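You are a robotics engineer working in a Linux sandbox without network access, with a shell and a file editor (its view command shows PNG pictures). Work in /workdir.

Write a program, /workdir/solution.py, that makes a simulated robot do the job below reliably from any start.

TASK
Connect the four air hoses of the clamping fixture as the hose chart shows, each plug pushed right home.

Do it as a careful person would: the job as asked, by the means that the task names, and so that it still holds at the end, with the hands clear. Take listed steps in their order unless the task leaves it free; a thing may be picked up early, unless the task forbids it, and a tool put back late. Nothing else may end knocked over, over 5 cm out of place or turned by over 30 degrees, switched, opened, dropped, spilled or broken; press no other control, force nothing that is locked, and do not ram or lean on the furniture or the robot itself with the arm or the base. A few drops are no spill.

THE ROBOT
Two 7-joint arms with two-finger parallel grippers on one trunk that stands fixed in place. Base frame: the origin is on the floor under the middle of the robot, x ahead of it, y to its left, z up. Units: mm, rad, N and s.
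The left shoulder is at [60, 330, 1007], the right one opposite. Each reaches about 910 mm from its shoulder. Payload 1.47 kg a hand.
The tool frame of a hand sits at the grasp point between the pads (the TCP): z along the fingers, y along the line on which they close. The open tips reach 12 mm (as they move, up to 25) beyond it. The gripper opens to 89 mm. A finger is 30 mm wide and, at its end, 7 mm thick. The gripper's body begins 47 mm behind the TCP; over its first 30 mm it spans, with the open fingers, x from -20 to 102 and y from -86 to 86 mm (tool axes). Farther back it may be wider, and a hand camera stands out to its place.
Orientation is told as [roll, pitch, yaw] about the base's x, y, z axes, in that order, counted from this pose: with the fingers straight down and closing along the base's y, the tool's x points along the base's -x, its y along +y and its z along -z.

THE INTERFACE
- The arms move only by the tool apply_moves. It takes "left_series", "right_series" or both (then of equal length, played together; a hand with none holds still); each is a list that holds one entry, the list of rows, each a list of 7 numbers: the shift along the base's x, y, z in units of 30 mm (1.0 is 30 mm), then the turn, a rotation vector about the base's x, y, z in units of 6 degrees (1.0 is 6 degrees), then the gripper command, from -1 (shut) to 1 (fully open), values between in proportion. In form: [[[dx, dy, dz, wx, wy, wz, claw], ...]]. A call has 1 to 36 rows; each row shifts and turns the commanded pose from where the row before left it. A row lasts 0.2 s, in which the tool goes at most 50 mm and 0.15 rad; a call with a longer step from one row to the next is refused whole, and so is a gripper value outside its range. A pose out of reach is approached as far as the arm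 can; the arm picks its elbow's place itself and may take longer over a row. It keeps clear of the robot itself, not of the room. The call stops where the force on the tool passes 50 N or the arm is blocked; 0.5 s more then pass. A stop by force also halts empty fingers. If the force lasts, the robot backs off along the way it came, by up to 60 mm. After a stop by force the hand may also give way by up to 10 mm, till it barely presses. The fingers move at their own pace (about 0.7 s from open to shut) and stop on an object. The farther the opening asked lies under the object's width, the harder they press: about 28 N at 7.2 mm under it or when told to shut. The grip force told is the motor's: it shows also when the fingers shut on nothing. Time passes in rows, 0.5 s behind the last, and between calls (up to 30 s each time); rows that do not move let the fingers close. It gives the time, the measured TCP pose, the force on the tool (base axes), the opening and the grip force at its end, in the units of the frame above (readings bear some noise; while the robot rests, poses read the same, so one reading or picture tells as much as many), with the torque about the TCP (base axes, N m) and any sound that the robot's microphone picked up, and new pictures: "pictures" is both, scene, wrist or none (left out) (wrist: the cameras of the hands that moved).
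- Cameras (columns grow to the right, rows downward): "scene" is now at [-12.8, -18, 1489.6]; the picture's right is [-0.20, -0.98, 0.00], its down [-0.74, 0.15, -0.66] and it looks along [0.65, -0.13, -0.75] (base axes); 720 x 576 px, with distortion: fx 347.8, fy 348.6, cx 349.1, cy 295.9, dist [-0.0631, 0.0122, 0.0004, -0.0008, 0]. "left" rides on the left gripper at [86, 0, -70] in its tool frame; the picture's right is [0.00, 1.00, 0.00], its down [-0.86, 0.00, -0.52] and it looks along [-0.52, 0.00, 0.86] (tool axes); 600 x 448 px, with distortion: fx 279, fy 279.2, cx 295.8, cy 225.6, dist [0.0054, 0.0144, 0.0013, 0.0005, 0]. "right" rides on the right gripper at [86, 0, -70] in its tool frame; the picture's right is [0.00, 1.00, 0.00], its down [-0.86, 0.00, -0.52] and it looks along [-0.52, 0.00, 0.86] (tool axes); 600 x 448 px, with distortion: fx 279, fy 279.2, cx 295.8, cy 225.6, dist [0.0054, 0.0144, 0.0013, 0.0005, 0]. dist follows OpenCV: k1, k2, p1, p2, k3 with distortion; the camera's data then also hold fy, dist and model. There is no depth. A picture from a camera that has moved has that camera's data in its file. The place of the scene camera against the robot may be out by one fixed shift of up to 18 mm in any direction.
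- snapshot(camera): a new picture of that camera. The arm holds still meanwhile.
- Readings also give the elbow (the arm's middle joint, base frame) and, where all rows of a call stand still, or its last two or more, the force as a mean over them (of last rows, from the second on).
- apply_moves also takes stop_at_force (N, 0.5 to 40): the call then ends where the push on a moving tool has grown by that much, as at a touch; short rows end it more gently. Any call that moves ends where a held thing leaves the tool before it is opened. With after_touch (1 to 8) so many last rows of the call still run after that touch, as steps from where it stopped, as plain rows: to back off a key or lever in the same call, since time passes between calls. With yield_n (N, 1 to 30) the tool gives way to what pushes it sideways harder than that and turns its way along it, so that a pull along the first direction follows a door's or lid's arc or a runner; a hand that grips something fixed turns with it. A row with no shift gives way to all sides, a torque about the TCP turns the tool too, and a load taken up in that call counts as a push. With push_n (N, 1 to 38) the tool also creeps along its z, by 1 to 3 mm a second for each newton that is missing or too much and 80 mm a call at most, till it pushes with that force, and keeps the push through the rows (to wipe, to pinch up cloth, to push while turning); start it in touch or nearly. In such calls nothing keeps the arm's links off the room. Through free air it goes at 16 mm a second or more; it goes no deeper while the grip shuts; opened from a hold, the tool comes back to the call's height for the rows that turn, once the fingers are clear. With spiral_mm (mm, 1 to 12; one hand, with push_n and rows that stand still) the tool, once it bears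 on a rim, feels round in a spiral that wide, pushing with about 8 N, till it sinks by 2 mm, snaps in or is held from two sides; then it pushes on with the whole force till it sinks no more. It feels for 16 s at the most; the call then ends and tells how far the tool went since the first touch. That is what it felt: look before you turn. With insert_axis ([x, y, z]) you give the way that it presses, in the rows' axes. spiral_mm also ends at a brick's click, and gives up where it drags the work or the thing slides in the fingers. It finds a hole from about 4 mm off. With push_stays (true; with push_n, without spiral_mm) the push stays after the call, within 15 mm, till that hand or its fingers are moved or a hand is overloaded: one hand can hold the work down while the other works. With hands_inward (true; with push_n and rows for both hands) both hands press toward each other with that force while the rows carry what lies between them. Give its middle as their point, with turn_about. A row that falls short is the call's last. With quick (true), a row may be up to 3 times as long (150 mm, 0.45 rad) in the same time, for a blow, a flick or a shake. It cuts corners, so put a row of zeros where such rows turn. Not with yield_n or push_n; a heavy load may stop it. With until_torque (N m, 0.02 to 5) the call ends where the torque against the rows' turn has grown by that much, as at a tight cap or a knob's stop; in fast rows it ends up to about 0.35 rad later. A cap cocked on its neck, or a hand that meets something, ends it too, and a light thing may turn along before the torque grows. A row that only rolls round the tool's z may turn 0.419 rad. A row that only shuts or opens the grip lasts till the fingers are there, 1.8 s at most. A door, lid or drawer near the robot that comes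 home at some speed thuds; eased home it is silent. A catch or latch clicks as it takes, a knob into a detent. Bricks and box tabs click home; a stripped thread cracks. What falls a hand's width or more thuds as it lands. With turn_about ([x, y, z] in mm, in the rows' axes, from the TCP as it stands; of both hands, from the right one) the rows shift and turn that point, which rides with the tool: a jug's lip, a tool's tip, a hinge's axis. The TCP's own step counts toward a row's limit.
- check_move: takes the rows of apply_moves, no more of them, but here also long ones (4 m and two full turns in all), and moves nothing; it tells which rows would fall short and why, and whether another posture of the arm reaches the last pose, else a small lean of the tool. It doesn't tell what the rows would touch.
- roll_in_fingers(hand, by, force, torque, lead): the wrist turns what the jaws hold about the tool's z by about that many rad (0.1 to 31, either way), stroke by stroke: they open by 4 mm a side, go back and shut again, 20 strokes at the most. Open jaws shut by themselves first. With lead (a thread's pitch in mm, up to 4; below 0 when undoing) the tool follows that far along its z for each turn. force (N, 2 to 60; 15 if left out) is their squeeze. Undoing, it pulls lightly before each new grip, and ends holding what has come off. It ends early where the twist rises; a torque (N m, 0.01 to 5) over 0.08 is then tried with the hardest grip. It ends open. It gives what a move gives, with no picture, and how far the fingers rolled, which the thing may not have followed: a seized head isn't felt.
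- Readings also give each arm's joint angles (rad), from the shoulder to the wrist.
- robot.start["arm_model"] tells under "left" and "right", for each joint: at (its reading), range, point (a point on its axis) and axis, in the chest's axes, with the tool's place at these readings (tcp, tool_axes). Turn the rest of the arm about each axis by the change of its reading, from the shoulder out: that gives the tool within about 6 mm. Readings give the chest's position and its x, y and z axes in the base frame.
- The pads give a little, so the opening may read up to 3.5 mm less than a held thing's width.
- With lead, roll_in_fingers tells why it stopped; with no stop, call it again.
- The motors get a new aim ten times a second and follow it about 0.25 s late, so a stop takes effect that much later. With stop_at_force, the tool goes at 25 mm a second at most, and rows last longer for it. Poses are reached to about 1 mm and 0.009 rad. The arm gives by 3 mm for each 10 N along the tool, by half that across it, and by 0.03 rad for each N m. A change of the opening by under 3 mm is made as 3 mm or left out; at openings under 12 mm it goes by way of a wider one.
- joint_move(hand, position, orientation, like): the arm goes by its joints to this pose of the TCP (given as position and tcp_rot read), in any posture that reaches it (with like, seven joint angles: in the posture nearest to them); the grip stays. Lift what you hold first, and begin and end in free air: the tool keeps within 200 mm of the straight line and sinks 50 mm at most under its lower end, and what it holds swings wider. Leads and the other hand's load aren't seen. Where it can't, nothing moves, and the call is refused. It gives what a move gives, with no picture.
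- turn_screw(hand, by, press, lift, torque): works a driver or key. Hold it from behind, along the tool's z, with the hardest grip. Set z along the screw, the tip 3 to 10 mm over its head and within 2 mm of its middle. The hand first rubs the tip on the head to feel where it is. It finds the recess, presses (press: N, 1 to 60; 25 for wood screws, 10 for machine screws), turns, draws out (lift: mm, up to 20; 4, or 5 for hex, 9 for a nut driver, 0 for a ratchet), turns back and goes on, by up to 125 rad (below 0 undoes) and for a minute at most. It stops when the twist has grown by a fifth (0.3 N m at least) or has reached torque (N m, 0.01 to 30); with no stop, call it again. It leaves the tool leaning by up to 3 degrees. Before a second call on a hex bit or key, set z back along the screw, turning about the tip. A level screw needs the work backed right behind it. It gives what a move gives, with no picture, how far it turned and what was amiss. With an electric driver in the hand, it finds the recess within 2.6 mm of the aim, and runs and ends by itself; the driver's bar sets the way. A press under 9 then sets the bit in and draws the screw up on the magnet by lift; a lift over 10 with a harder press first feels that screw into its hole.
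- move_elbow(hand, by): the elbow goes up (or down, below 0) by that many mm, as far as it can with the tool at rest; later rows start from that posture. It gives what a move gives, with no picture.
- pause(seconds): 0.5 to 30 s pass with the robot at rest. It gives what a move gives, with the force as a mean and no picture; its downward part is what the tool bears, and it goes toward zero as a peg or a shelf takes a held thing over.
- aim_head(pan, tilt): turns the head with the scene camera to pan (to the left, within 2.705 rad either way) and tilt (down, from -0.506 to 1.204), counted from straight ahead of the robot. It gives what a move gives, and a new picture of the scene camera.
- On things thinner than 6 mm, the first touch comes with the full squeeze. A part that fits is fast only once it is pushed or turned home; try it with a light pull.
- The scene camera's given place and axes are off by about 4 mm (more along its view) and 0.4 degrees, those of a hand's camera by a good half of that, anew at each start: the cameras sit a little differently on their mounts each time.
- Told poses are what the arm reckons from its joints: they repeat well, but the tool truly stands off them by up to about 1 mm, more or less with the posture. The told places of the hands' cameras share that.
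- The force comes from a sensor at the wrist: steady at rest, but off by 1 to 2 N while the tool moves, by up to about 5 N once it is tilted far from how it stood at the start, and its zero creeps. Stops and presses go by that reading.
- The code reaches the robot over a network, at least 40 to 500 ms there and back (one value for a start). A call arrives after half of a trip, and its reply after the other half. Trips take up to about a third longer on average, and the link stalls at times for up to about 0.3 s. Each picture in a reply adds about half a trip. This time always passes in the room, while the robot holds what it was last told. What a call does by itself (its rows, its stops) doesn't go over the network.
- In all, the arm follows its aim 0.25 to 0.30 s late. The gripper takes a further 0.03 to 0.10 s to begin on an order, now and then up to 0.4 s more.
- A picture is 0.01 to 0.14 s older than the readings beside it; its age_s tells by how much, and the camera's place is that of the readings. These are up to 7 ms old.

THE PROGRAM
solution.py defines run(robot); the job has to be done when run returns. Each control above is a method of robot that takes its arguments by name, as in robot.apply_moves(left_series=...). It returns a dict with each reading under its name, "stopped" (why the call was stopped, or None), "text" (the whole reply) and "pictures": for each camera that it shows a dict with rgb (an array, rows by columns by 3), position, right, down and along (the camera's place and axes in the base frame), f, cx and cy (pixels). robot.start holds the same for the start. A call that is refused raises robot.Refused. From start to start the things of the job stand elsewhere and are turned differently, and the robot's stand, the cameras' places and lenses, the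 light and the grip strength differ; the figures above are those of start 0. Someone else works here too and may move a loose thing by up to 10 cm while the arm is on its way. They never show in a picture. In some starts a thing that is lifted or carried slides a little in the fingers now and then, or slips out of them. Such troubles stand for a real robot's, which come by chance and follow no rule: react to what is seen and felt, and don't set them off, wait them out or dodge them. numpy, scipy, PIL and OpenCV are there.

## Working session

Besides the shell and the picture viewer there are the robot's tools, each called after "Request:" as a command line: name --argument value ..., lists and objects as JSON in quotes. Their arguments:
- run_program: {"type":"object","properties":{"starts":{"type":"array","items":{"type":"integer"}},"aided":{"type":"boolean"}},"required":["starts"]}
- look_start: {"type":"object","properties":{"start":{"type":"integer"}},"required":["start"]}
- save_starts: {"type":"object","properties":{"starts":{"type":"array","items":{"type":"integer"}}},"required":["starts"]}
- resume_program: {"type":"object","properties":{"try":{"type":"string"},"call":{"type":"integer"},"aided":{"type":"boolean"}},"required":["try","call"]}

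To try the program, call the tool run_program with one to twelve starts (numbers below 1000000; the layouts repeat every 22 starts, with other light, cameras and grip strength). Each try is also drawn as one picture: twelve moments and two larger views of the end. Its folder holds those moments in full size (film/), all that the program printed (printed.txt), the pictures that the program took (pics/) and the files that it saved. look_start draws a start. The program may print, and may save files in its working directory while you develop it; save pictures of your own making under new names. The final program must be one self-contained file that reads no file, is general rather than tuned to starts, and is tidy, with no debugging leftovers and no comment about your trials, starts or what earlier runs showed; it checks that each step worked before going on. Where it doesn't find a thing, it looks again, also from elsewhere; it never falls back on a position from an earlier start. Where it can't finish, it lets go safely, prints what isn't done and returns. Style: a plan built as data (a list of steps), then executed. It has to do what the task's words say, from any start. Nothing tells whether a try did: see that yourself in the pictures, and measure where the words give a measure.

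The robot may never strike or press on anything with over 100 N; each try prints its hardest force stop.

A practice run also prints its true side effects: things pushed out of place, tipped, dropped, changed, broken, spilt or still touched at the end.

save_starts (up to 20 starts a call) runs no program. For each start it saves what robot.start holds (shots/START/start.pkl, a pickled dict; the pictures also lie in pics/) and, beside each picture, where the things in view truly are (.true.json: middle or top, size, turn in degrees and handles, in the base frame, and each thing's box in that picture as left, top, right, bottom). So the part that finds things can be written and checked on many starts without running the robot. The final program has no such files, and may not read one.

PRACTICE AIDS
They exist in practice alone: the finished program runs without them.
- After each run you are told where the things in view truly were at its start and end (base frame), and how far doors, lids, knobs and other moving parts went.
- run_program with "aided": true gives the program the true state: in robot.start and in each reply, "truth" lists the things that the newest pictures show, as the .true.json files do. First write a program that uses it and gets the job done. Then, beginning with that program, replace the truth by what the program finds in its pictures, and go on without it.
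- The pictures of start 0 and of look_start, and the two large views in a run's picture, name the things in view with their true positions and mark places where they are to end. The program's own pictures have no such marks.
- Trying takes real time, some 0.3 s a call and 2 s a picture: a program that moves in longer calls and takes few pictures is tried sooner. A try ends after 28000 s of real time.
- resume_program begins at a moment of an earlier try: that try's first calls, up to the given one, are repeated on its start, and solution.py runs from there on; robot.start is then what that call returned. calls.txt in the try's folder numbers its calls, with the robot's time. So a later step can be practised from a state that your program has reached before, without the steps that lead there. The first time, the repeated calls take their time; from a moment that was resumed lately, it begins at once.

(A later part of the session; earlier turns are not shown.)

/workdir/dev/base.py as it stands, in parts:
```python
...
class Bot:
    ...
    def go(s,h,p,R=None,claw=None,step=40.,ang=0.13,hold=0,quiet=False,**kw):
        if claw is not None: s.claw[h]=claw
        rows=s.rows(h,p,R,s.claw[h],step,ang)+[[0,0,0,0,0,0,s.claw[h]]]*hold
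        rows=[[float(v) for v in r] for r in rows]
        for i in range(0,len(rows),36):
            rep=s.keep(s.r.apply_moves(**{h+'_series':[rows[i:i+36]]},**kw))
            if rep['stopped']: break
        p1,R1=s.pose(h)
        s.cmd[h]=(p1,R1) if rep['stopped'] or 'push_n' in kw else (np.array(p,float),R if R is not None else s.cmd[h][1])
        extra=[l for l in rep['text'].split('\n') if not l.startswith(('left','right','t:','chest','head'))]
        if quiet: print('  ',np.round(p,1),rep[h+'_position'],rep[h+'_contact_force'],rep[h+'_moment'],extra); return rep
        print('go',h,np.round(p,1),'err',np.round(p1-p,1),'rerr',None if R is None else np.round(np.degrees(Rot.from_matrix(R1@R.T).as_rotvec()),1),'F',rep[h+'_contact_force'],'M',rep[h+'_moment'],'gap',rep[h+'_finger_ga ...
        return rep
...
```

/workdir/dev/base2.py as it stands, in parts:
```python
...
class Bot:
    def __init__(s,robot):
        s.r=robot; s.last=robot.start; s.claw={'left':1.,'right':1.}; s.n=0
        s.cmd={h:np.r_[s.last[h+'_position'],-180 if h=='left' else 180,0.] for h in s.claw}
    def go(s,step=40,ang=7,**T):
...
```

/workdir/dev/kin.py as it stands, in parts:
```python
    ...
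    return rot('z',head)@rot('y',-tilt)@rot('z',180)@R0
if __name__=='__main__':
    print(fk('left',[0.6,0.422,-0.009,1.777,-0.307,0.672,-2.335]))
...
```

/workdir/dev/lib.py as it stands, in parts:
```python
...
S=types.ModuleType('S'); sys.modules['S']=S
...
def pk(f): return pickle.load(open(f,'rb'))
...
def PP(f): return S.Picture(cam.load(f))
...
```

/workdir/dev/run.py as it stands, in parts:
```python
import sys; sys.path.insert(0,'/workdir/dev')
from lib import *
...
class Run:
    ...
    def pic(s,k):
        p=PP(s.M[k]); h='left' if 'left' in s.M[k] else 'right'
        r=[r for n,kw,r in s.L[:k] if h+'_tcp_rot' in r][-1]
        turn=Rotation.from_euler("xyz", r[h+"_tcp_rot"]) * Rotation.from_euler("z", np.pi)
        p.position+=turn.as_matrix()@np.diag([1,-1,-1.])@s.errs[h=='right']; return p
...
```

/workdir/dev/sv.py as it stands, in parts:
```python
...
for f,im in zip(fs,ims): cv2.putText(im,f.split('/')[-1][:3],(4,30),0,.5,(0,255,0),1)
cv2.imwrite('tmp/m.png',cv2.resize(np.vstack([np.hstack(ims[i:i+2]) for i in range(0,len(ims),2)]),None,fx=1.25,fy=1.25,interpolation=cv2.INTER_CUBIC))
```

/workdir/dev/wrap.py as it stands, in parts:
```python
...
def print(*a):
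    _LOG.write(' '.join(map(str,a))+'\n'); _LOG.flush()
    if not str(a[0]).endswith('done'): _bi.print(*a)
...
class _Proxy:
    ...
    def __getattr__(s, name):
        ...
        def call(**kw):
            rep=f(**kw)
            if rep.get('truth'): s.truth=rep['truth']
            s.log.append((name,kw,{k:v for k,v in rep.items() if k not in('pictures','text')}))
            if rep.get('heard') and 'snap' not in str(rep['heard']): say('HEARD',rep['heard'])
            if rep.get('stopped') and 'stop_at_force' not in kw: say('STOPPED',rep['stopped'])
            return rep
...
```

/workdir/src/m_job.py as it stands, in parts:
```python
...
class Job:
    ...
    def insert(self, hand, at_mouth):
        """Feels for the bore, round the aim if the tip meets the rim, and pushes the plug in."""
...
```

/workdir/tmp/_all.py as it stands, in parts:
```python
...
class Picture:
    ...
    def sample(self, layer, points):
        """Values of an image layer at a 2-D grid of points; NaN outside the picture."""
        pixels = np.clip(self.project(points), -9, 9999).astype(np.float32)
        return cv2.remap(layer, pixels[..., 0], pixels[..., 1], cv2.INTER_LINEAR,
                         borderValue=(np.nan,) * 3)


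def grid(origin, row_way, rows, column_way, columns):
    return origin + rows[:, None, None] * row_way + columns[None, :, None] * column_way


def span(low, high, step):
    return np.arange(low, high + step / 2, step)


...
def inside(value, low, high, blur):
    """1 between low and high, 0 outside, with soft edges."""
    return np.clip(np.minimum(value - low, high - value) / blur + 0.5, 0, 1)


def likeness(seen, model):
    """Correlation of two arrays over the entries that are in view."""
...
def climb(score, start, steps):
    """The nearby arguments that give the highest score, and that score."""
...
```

Request:
resume_program --try "runs/025_start25" --call 57 --aided true

```text
start 25: the program ran to its end; ended at 143 s after 16 calls; force stops 0; side effects: airfx plug b is still touched; picture: runs/027_start25/film.png
truly, at the start (base frame, mm): blue air hose middle [544.0, 81.0, 746.0]; blue hose plug middle [566.0, 293.0, 748.0], turned -166.0 degrees; blue hose plug middle [568.0, -120.0, 748.0], turned 23.0 degrees; yellow air hose middle [579.0, 193.0, 745.0]; yellow hose plug middle [597.0, 412.0, 748.0], turned 172.0 degrees; yellow hose plug middle [584.0, -25.0, 748.0], turned 6.0 degrees; blue air hose middle [518.0, -28.0, 745.0]; blue hose plug middle [486.0, 186.0, 748.0], turned 15.0 degrees; blue hose plug middle [519.0, -248.0, 748.0], turned 179.0 degrees; yellow air hose middle [614.0, -55.0, 743.0]; yellow hose plug middle [645.0, 162.0, 748.0], turned -8.0 degrees; yellow hose plug middle [584.0, -273.0, 748.0], turned 173.0 degrees
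truly, at the end (base frame, mm): blue air hose middle [566.0, 120.0, 759.0]; blue hose plug middle [563.0, 296.0, 748.0], turned -6.0 degrees; blue hose plug middle [675.0, 96.0, 788.0], turned 81.0 degrees; yellow air hose middle [573.0, 195.0, 745.0]; yellow hose plug middle [595.0, 412.0, 748.0], turned 173.0 degrees; yellow hose plug middle [580.0, -21.0, 748.0], turned 11.0 degrees; blue air hose middle [521.0, -28.0, 747.0]; blue hose plug middle [490.0, 186.0, 748.0], turned 16.0 degrees; blue hose plug middle [519.0, -248.0, 748.0], turned 178.0 degrees; yellow air hose middle [593.0, -57.0, 743.0]; yellow hose plug middle [589.0, 163.0, 748.0], turned -3.0 degrees; yellow hose plug middle [583.0, -277.0, 748.0], turned -9.0 degrees; hose chart middle [1003.0, 139.0, 873.0], turned -91.0 degrees
     press [5.1 0.2 0.1] [-4.2 -2.1  1.7] [ 1.9 -0.2 -0.1] ([663.0, 97.0, 787.0], 87)  
     press [ 5.1 -0.2  0.1] [-8.3 -3.7  2.9] [ 3.9 -0.4  0.2] ([663.0, 96.0, 787.0], 87)  
     press [ 6.8 -0.2 -0.1] [-8.6 -2.5  2.2] [ 4.2 -1.2  0.9] ([665.0, 97.0, 788.0], 88)  
     press [ 7.4  0.1 -0.2] [-9.8 -2.   1.1] [ 5.6 -2.4  2. ] ([666.0, 97.0, 788.0], 88)  
     press [10.1 -0.5 -0.2] [-5.2  1.6 -0.5] [ 4.9 -3.1  3.1] ([668.0, 96.0, 788.0], 88)  
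     press [10.2 -0.3 -0.2] [-6.5  2.4 -2.4] [ 6.8 -3.8  4.4] ([668.0, 96.0, 788.0], 88)  
     press [10.7 -0.5  0.1] [-9.4  2.  -2.5] [ 8.3 -4.   5.1] ([669.0, 96.0, 788.0], 88)  
     press [11.1 -0.5  0.2] [-11.9   0.9  -2. ] [ 9.9 -4.2  5.6] ([669.0, 96.0, 788.0], 88)  
     press [11.7  0.1  0.2] [-14.9   0.1  -2.1] [11.3 -5.1  6.2] ([670.0, 96.0, 788.0], 88)  
     press [12.1 -0.1  0.1] [-18.5  -1.   -1.1] [12.9 -5.8  6.8] ([670.0, 96.0, 788.0], 88)  
     press [12.5 -0.4  0.2] [-20.1  -0.4  -1.6] [14.5 -6.5  7.5] ([670.0, 96.0, 788.0], 88)  
     press [12.9 -0.5  0.4] [-22.8  -0.7  -1.8] [16.1 -7.1  7.8] ([671.0, 96.0, 788.0], 88)  
     press [16.3 -0.8  0.8] [-20.1   1.1  -2.9] [14.7 -7.4  7.7] ([673.0, 96.0, 788.0], 87)  
     press [16.5 -0.6  0.7] [-24.   -1.3  -0.9] [16.5 -7.7  7.6] ([673.0, 96.0, 788.0], 87)  
     press [18.  -0.5  0.6] [-23.3   0.   -1.7] [17.  -8.6  7.9] ([675.0, 96.0, 788.0], 87) SNAP
```

Request:
resume_program --try "runs/023_start17" --call 75 --aided true

```text
start 17: the program ran to its end; ended at 170 s after 12 calls; force stops 0; side effects: airfx plug a is still touched; picture: runs/028_start17/film.png
truly, at the start (base frame, mm): blue air hose middle [609.0, 93.0, 743.0]; blue hose plug middle [609.0, 313.0, 748.0], turned -180.0 degrees; blue hose plug middle [610.0, -127.0, 748.0], turned 0.0 degrees; yellow air hose middle [494.0, -12.0, 743.0]; yellow hose plug middle [478.0, 207.0, 748.0], turned 4.0 degrees; yellow hose plug middle [509.0, -232.0, 748.0], turned -175.0 degrees; blue air hose middle [526.0, -318.0, 743.0]; blue hose plug middle [551.0, -99.0, 748.0], turned 174.0 degrees; blue hose plug middle [502.0, -537.0, 748.0], turned -6.0 degrees; yellow air hose middle [647.0, -283.0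, 743.0]; yellow hose plug middle [639.0, -63.0, 748.0], turned 2.0 degrees; yellow hose plug middle [655.0, -503.0, 748.0], turned -177.0 degrees
truly, at the end (base frame, mm): blue air hose middle [586.0, 95.0, 743.0]; blue hose plug middle [609.0, 313.0, 748.0], turned 0.0 degrees; blue hose plug middle [556.0, -123.0, 748.0], turned -5.0 degrees; yellow air hose middle [515.0, 49.0, 755.0]; yellow hose plug middle [477.0, 241.0, 748.0], turned -21.0 degrees; yellow hose plug middle [675.0, -48.0, 788.0], turned -75.0 degrees; blue air hose middle [524.0, -318.0, 744.0]; blue hose plug middle [539.0, -98.0, 748.0], turned -2.0 degrees; blue hose plug middle [500.0, -536.0, 748.0], turned 174.0 degrees; yellow air hose middle [609.0, -280.0, 743.0]; yellow hose plug middle [571.0, -63.0, 748.0], turned 1.0 degrees; yellow hose plug middle [655.0, -495.0, 748.0], turned 8.0 degrees; hose chart middle [951.0, 50.0, 873.0], turned -79.0 degrees
     press [4.9 0.  0.3] [-3.3 -0.2  0.3] [ 2.1  0.  -0.3] ([665.0, -47.0, 787.0], 90)  
     press [ 5.1  0.  -0.1] [-6.6 -0.7  1.2] [ 3.9 -0.  -0.1] ([665.0, -47.0, 787.0], 91)  
     press [ 8.2  0.2 -0.4] [-5.7 -0.7  1.3] [ 2.8 -0.4  0.5] ([669.0, -47.0, 787.0], 91)  
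     press [ 8.4 -0.1 -0.3] [-8.1 -0.7  1.1] [ 4.6 -0.4  1. ] ([669.0, -48.0, 787.0], 90)  
     press [ 9.  -0.2 -0.2] [-11.8  -1.7   1.6] [ 6.  -0.5  1.8] ([669.0, -48.0, 787.0], 91)  
     press [ 9.3  0.  -0.2] [-13.4  -1.9   1.2] [ 7.7 -1.1  2.8] ([669.0, -47.0, 787.0], 91)  
     press [ 9.6 -0.6 -0.1] [-15.7  -1.    0.9] [ 9.4 -1.2  3.9] ([670.0, -48.0, 787.0], 91)  
     press [10.4  0.1 -0.1] [-19.4  -2.1   1.3] [10.6 -1.8  5. ] ([670.0, -47.0, 787.0], 91)  
     press [10.6  0.2 -0.4] [-21.2  -1.7   0.4] [12.4 -2.8  6.5] ([671.0, -47.0, 787.0], 91)  
     press [11.4  0.   0.5] [-22.1  -0.8  -0.4] [13.6 -3.5  7.1] ([671.0, -47.0, 787.0], 90)  
     press [15.9 -0.1  1.4] [-18.6   0.6  -1.4] [11.1 -4.1  6.7] ([675.0, -48.0, 788.0], 88) SNAP
```

```bash
cd /workdir; cat > tmp/g.py <<'EOF'
import sys; sys.path.insert(0,'/workdir/dev')
from run import *
from itertools import product
def gauge(p,pos,rot,gap,reach=12.0,edge=12.5,show=None):
    turn=Rotation.from_euler("xyz", rot) * Rotation.from_euler("z", np.pi)
    axes=(turn.as_matrix()@np.diag([1,-1,-1.])).T
    tip=np.array(pos)+np.array([edge,0,reach])@axes
    along, across = S.span(-8, 7, 0.5), S.span(-12, 14, 0.5)
    clear=1-S.inside(along,-99,0,1)[:,None]*S.inside(across[None,:],0.54*along[:,None],7,1)
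    win=np.concatenate([S.grid(tip+s*gap/2*axes[1],axes[2],along,s*axes[1],across) for s in (1,-1)])
    clear=np.concatenate([clear,clear])
    dark=np.nanpercentile(p.sample(p.grey,win),15)
    light=np.minimum(p.grey,np.float32(dark+35))
    def score(e): return S.likeness(p.sample(light,win-e@axes),clear)
    g=max(map(np.array,product(S.span(-6,6,3),repeat=3)),key=score)
    e,mm=S.climb(score,g,[1,1,1])
    if show is not None:
        v=p.sample(p.grey,win-e@axes); show.append(np.hstack([np.clip(v*2,0,255),clear*200]).astype(np.uint8))
    return e,mm
if __name__=='__main__':
    E=[];show=[]
    for k in range(22):
        st=pk('shots/%d/start.pkl'%k)
        for h in ('left','right'):
            e,mm=gauge(S.Picture(st['pictures'][h]),st[h+'_position'],st[h+'_tcp_rot'],88.8,show=show); E.append([*e,mm])
    E=np.array(E); print(np.sort(E[:,3])); G=E[E[:,3]>.8]; print(len(G),G.mean(0),G.std(0))
    s=np.array([12.5-86,0,82]); s/=np.linalg.norm(s); print('along',(G[:,:3]@s).mean(),(G[:,:3]@s).std())
    cv2.imwrite('tmp/m.png',cv2.resize(np.vstack([np.hstack(show[i:i+7]) for i in (0,7,14)]),None,fx=2,fy=2))
EOF
python3 tmp/g.py
```

```text
[0.71 0.73 0.75 0.75 0.77 0.77 0.77 0.8  0.8  0.8  0.8  0.8  0.81 0.82 0.82 0.83 0.83 0.83 0.84 0.84 0.85 0.85 0.85 0.86 0.86 0.86 0.86 0.88 0.88 0.88 0.88
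 0.88 0.89 0.89 0.89 0.89 0.89 0.9  0.91 0.92 0.92 0.93 0.95 0.96]
35 [-3.13  0.35  2.2   0.87] [1.83 1.68 2.06 0.04]
along 3.723695015266194 2.362387703589932
```

View /workdir/tmp/m.png

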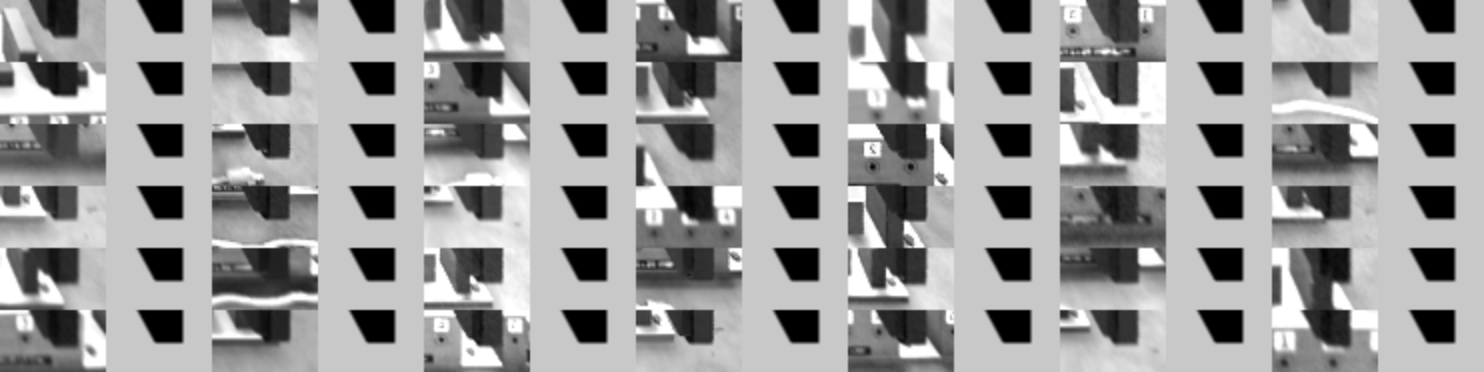

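```bash
cd /workdir && cp tmp/g.py tmp/gg.py && cat > tmp/t.py <<'EOF'
import sys; sys.path.insert(0,'/workdir/tmp')
from gg import *
ims=[]
for D in ('023_start0','023_start17','025_start25','025_start26'):
    R=Run('runs/'+D)
    for h in ('left','right'):
        E=[];V=[]
        for k,f in R.M.items():
            if h not in f: continue
            r=[r for n,kw,r in R.L[:k] if h+'_tcp_rot' in r][-1]
            if r[h+'_finger_gap']<88 or r[h+'_position'][2]>900: continue
            p=PP(f); e,mm=gauge(p,r[h+'_position'],r[h+'_tcp_rot'],88.8); E.append([*e,mm,r[h+'_finger_gap']])
            turn=Rotation.from_euler("xyz", r[h+'_tcp_rot']) * Rotation.from_euler("z", np.pi)
            axes=(turn.as_matrix()@np.diag([1,-1,-1.])).T
            tip=np.array(r[h+'_position'])+(np.array([12.5,0,12])-e)@axes
            for s in (1,-1): V.append(np.minimum(p.sample(p.grey,S.grid(tip+s*44.4*axes[1],axes[2],S.span(-14,6,.1),s*axes[1],S.span(-14,14,.1))),110))
        if E:
            E=np.array(E); print(D,h,len(E),np.median(E,0),E.std(0),'shut',R.errs[h=='right']); ims.append(np.median(V,0)*2.2)
ims=[np.clip(i,0,255).astype(np.uint8) for i in ims][:6]
for i in ims: i[140,::4]=255; i[::4,140]=255; i[::4,210]=255
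cv2.imwrite('tmp/m.png',np.vstack([np.hstack(ims[:3]),np.hstack(ims[3:6])]))
EOF
python3 tmp/t.py
```

```text
023_start0 left 7 [-2.07  2.35 -0.17  0.96 88.8 ] [1.16 1.11 2.17 0.1  0.  ] shut [-0.5   2.82 -0.38]
023_start0 right 8 [-3.89  2.45  1.37  0.87 88.8 ] [0.94 0.83 1.23 0.12 0.  ] shut [-0.97  2.04 -0.73]
023_start17 left 2 [-3.66  1.19  4.33  0.86 88.9 ] [0.2  0.07 0.21 0.07 0.  ] shut [0.84 0.42 0.64]
023_start17 right 11 [-3.5   0.31  1.03  0.78 88.9 ] [1.93 0.95 1.11 0.08 0.19] shut [-0.82 -0.17 -0.62]
025_start25 left 4 [-2.99  0.4  -1.38  0.97 88.7 ] [0.33 0.43 0.41 0.03 0.2 ] shut [-1.85  1.11 -1.42]
025_start25 right 2 [-5.72 -6.23  8.52  0.63 88.9 ] [2.15 3.02 6.03 0.1  0.  ] shut [-0.04 -0.26 -0.03]
025_start26 left 12 [-0.36  3.06  1.82  0.91 88.7 ] [0.68 0.66 0.69 0.09 0.08] shut [1.63 2.5  1.24]
025_start26 right 4 [ 1.1  -0.12  2.09  0.91 88.7 ] [2.5  0.3  0.28 0.13 0.  ] shut [ 2.44 -0.71  1.85]
```

View /workdir/tmp/m.png

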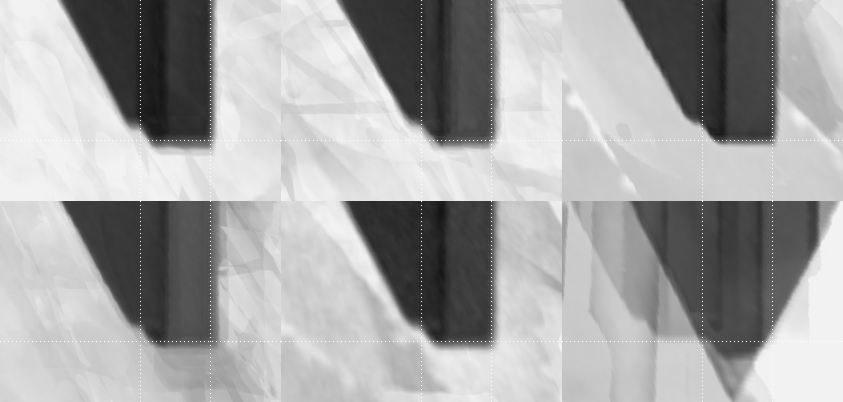

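```bash
cd /workdir && cat > tmp/gg.py <<'EOF'
import sys; sys.path.insert(0,'/workdir/dev')
from run import *
from itertools import product
span=S.span
EDGES=[((-7.0,-12.0),(-1.6,-2.0)),((1.8,0.3),(6.6,0.3)),((7.3,-0.6),(7.3,-8.0))]
def gauge(p,pos,rot,gap=88.8,tip=(12.5,44.4,12.0),show=None):
    turn=Rotation.from_euler("xyz", rot) * Rotation.from_euler("z", np.pi)
    axes=(turn.as_matrix()@np.diag([1,-1,-1.])).T
    pts,nrm=[],[]
    for (a,b),s in product(np.array(EDGES),(1,-1)):
        n=np.array([a[1]-b[1],b[0]-a[0]]); n/=np.linalg.norm(n)
        for q in np.linspace(a,b,10): pts.append((tip+np.r_[0,q])*[1,s,1]); nrm.append(np.r_[0,n]*[1,s,1])
    pts=np.array(pos)+np.array(pts)@axes; nrm=np.array(nrm)@axes
    light=np.log(p.grey+10)
    def contrast(E,w):
        P=pts-(np.atleast_2d(E)@axes)[:,None]
        return np.nan_to_num(p.sample(light,P+w*nrm)-p.sample(light,P-w*nrm))
    G=np.array(list(product(span(-12,12,1),span(-7,7,1),span(-12,12,1))))
    g=G[np.minimum(contrast(G,1.0),0.5).mean(1).argmax()]
    e,mm=S.climb(lambda e:contrast(e,0.45).mean(),g,[.7,.7,.7])
    return e,(contrast(e,1.0)>0.15).mean()
if __name__=='__main__':
    s=np.array([12.5-86,0,82]); s/=np.linalg.norm(s)
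    for D in ('023_start0','023_start17','025_start25','025_start26'):
        R=Run('runs/'+D)
        for h in ('left','right'):
            E=[]
            for k,f in R.M.items():
                if h not in f or len(E)>24: continue
                r=[r for n,kw,r in R.L[:k] if h+'_tcp_rot' in r][-1]
                if r[h+'_finger_gap']<88: continue
                e,mm=gauge(PP(f),r[h+'_position'],r[h+'_tcp_rot']); E.append([*e,e@s,mm])
            E=np.array(E); G=E[E[:,4]>.85]; print(D,h,len(E),len(G),np.median(G,0),G.std(0),'shut',R.errs[h=='right'])
    E=[]
    for k in range(22):
        st=pk('shots/%d/start.pkl'%k)
        for h in ('left','right'):
            e,mm=gauge(S.Picture(st['pictures'][h]),st[h+'_position'],st[h+'_tcp_rot']); E.append([*e,e@s,mm])
    E=np.array(E); print(np.sort(E[:,4])); G=E[E[:,4]>.8]; print(len(G),G.mean(0),G.std(0))
EOF
python3 tmp/gg.py
```

```text
023_start0 left 25 25 [-1.93  1.74  0.27  1.5   1.  ] [0.28 0.46 0.32 0.34 0.02] shut [-0.5   2.82 -0.38]
023_start0 right 25 23 [-3.56  1.93  1.9   3.84  1.  ] [0.67 0.63 0.92 1.08 0.05] shut [-0.97  2.04 -0.73]
023_start17 left 25 25 [-3.51  0.31  4.12  5.39  1.  ] [0.25 0.22 0.23 0.22 0.01] shut [0.84 0.42 0.64]
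023_start17 right 25 25 [-4.05  0.55  1.48  3.82  0.97] [0.64 0.46 0.36 0.5  0.03] shut [-0.82 -0.17 -0.62]
025_start25 left 25 25 [-3.25  0.75 -1.2   1.29  1.  ] [0.28 0.36 0.25 0.25 0.01] shut [-1.85  1.11 -1.42]
025_start25 right 25 23 [ 0.6  -0.32 -1.88 -1.84  1.  ] [0.21 0.29 0.29 0.3  0.  ] shut [-0.04 -0.26 -0.03]
025_start26 left 25 24 [-0.39  1.93  2.34  2.04  1.  ] [0.39 0.58 0.5  0.44 0.01] shut [1.63 2.5  1.24]
025_start26 right 23 22 [ 0.84 -0.39  2.55  1.31  1.  ] [0.5  0.5  0.34 0.42 0.  ] shut [ 2.44 -0.71  1.85]
[0.78 0.8  0.92 0.93 0.93 0.93 0.95 0.95 0.95 0.97 0.97 0.97 0.97 0.97 0.97 0.97 0.97 0.97 0.97 0.98 0.98 0.98 0.98 0.98 0.98 0.98 0.98 0.98 1.   1.   1.
 1.   1.   1.   1.   1.   1.   1.   1.   1.   1.   1.   1.   1.  ]
42 [-3.05  0.18  2.33  3.77  0.98] [1.87 1.69 2.45 2.7  0.02]
```

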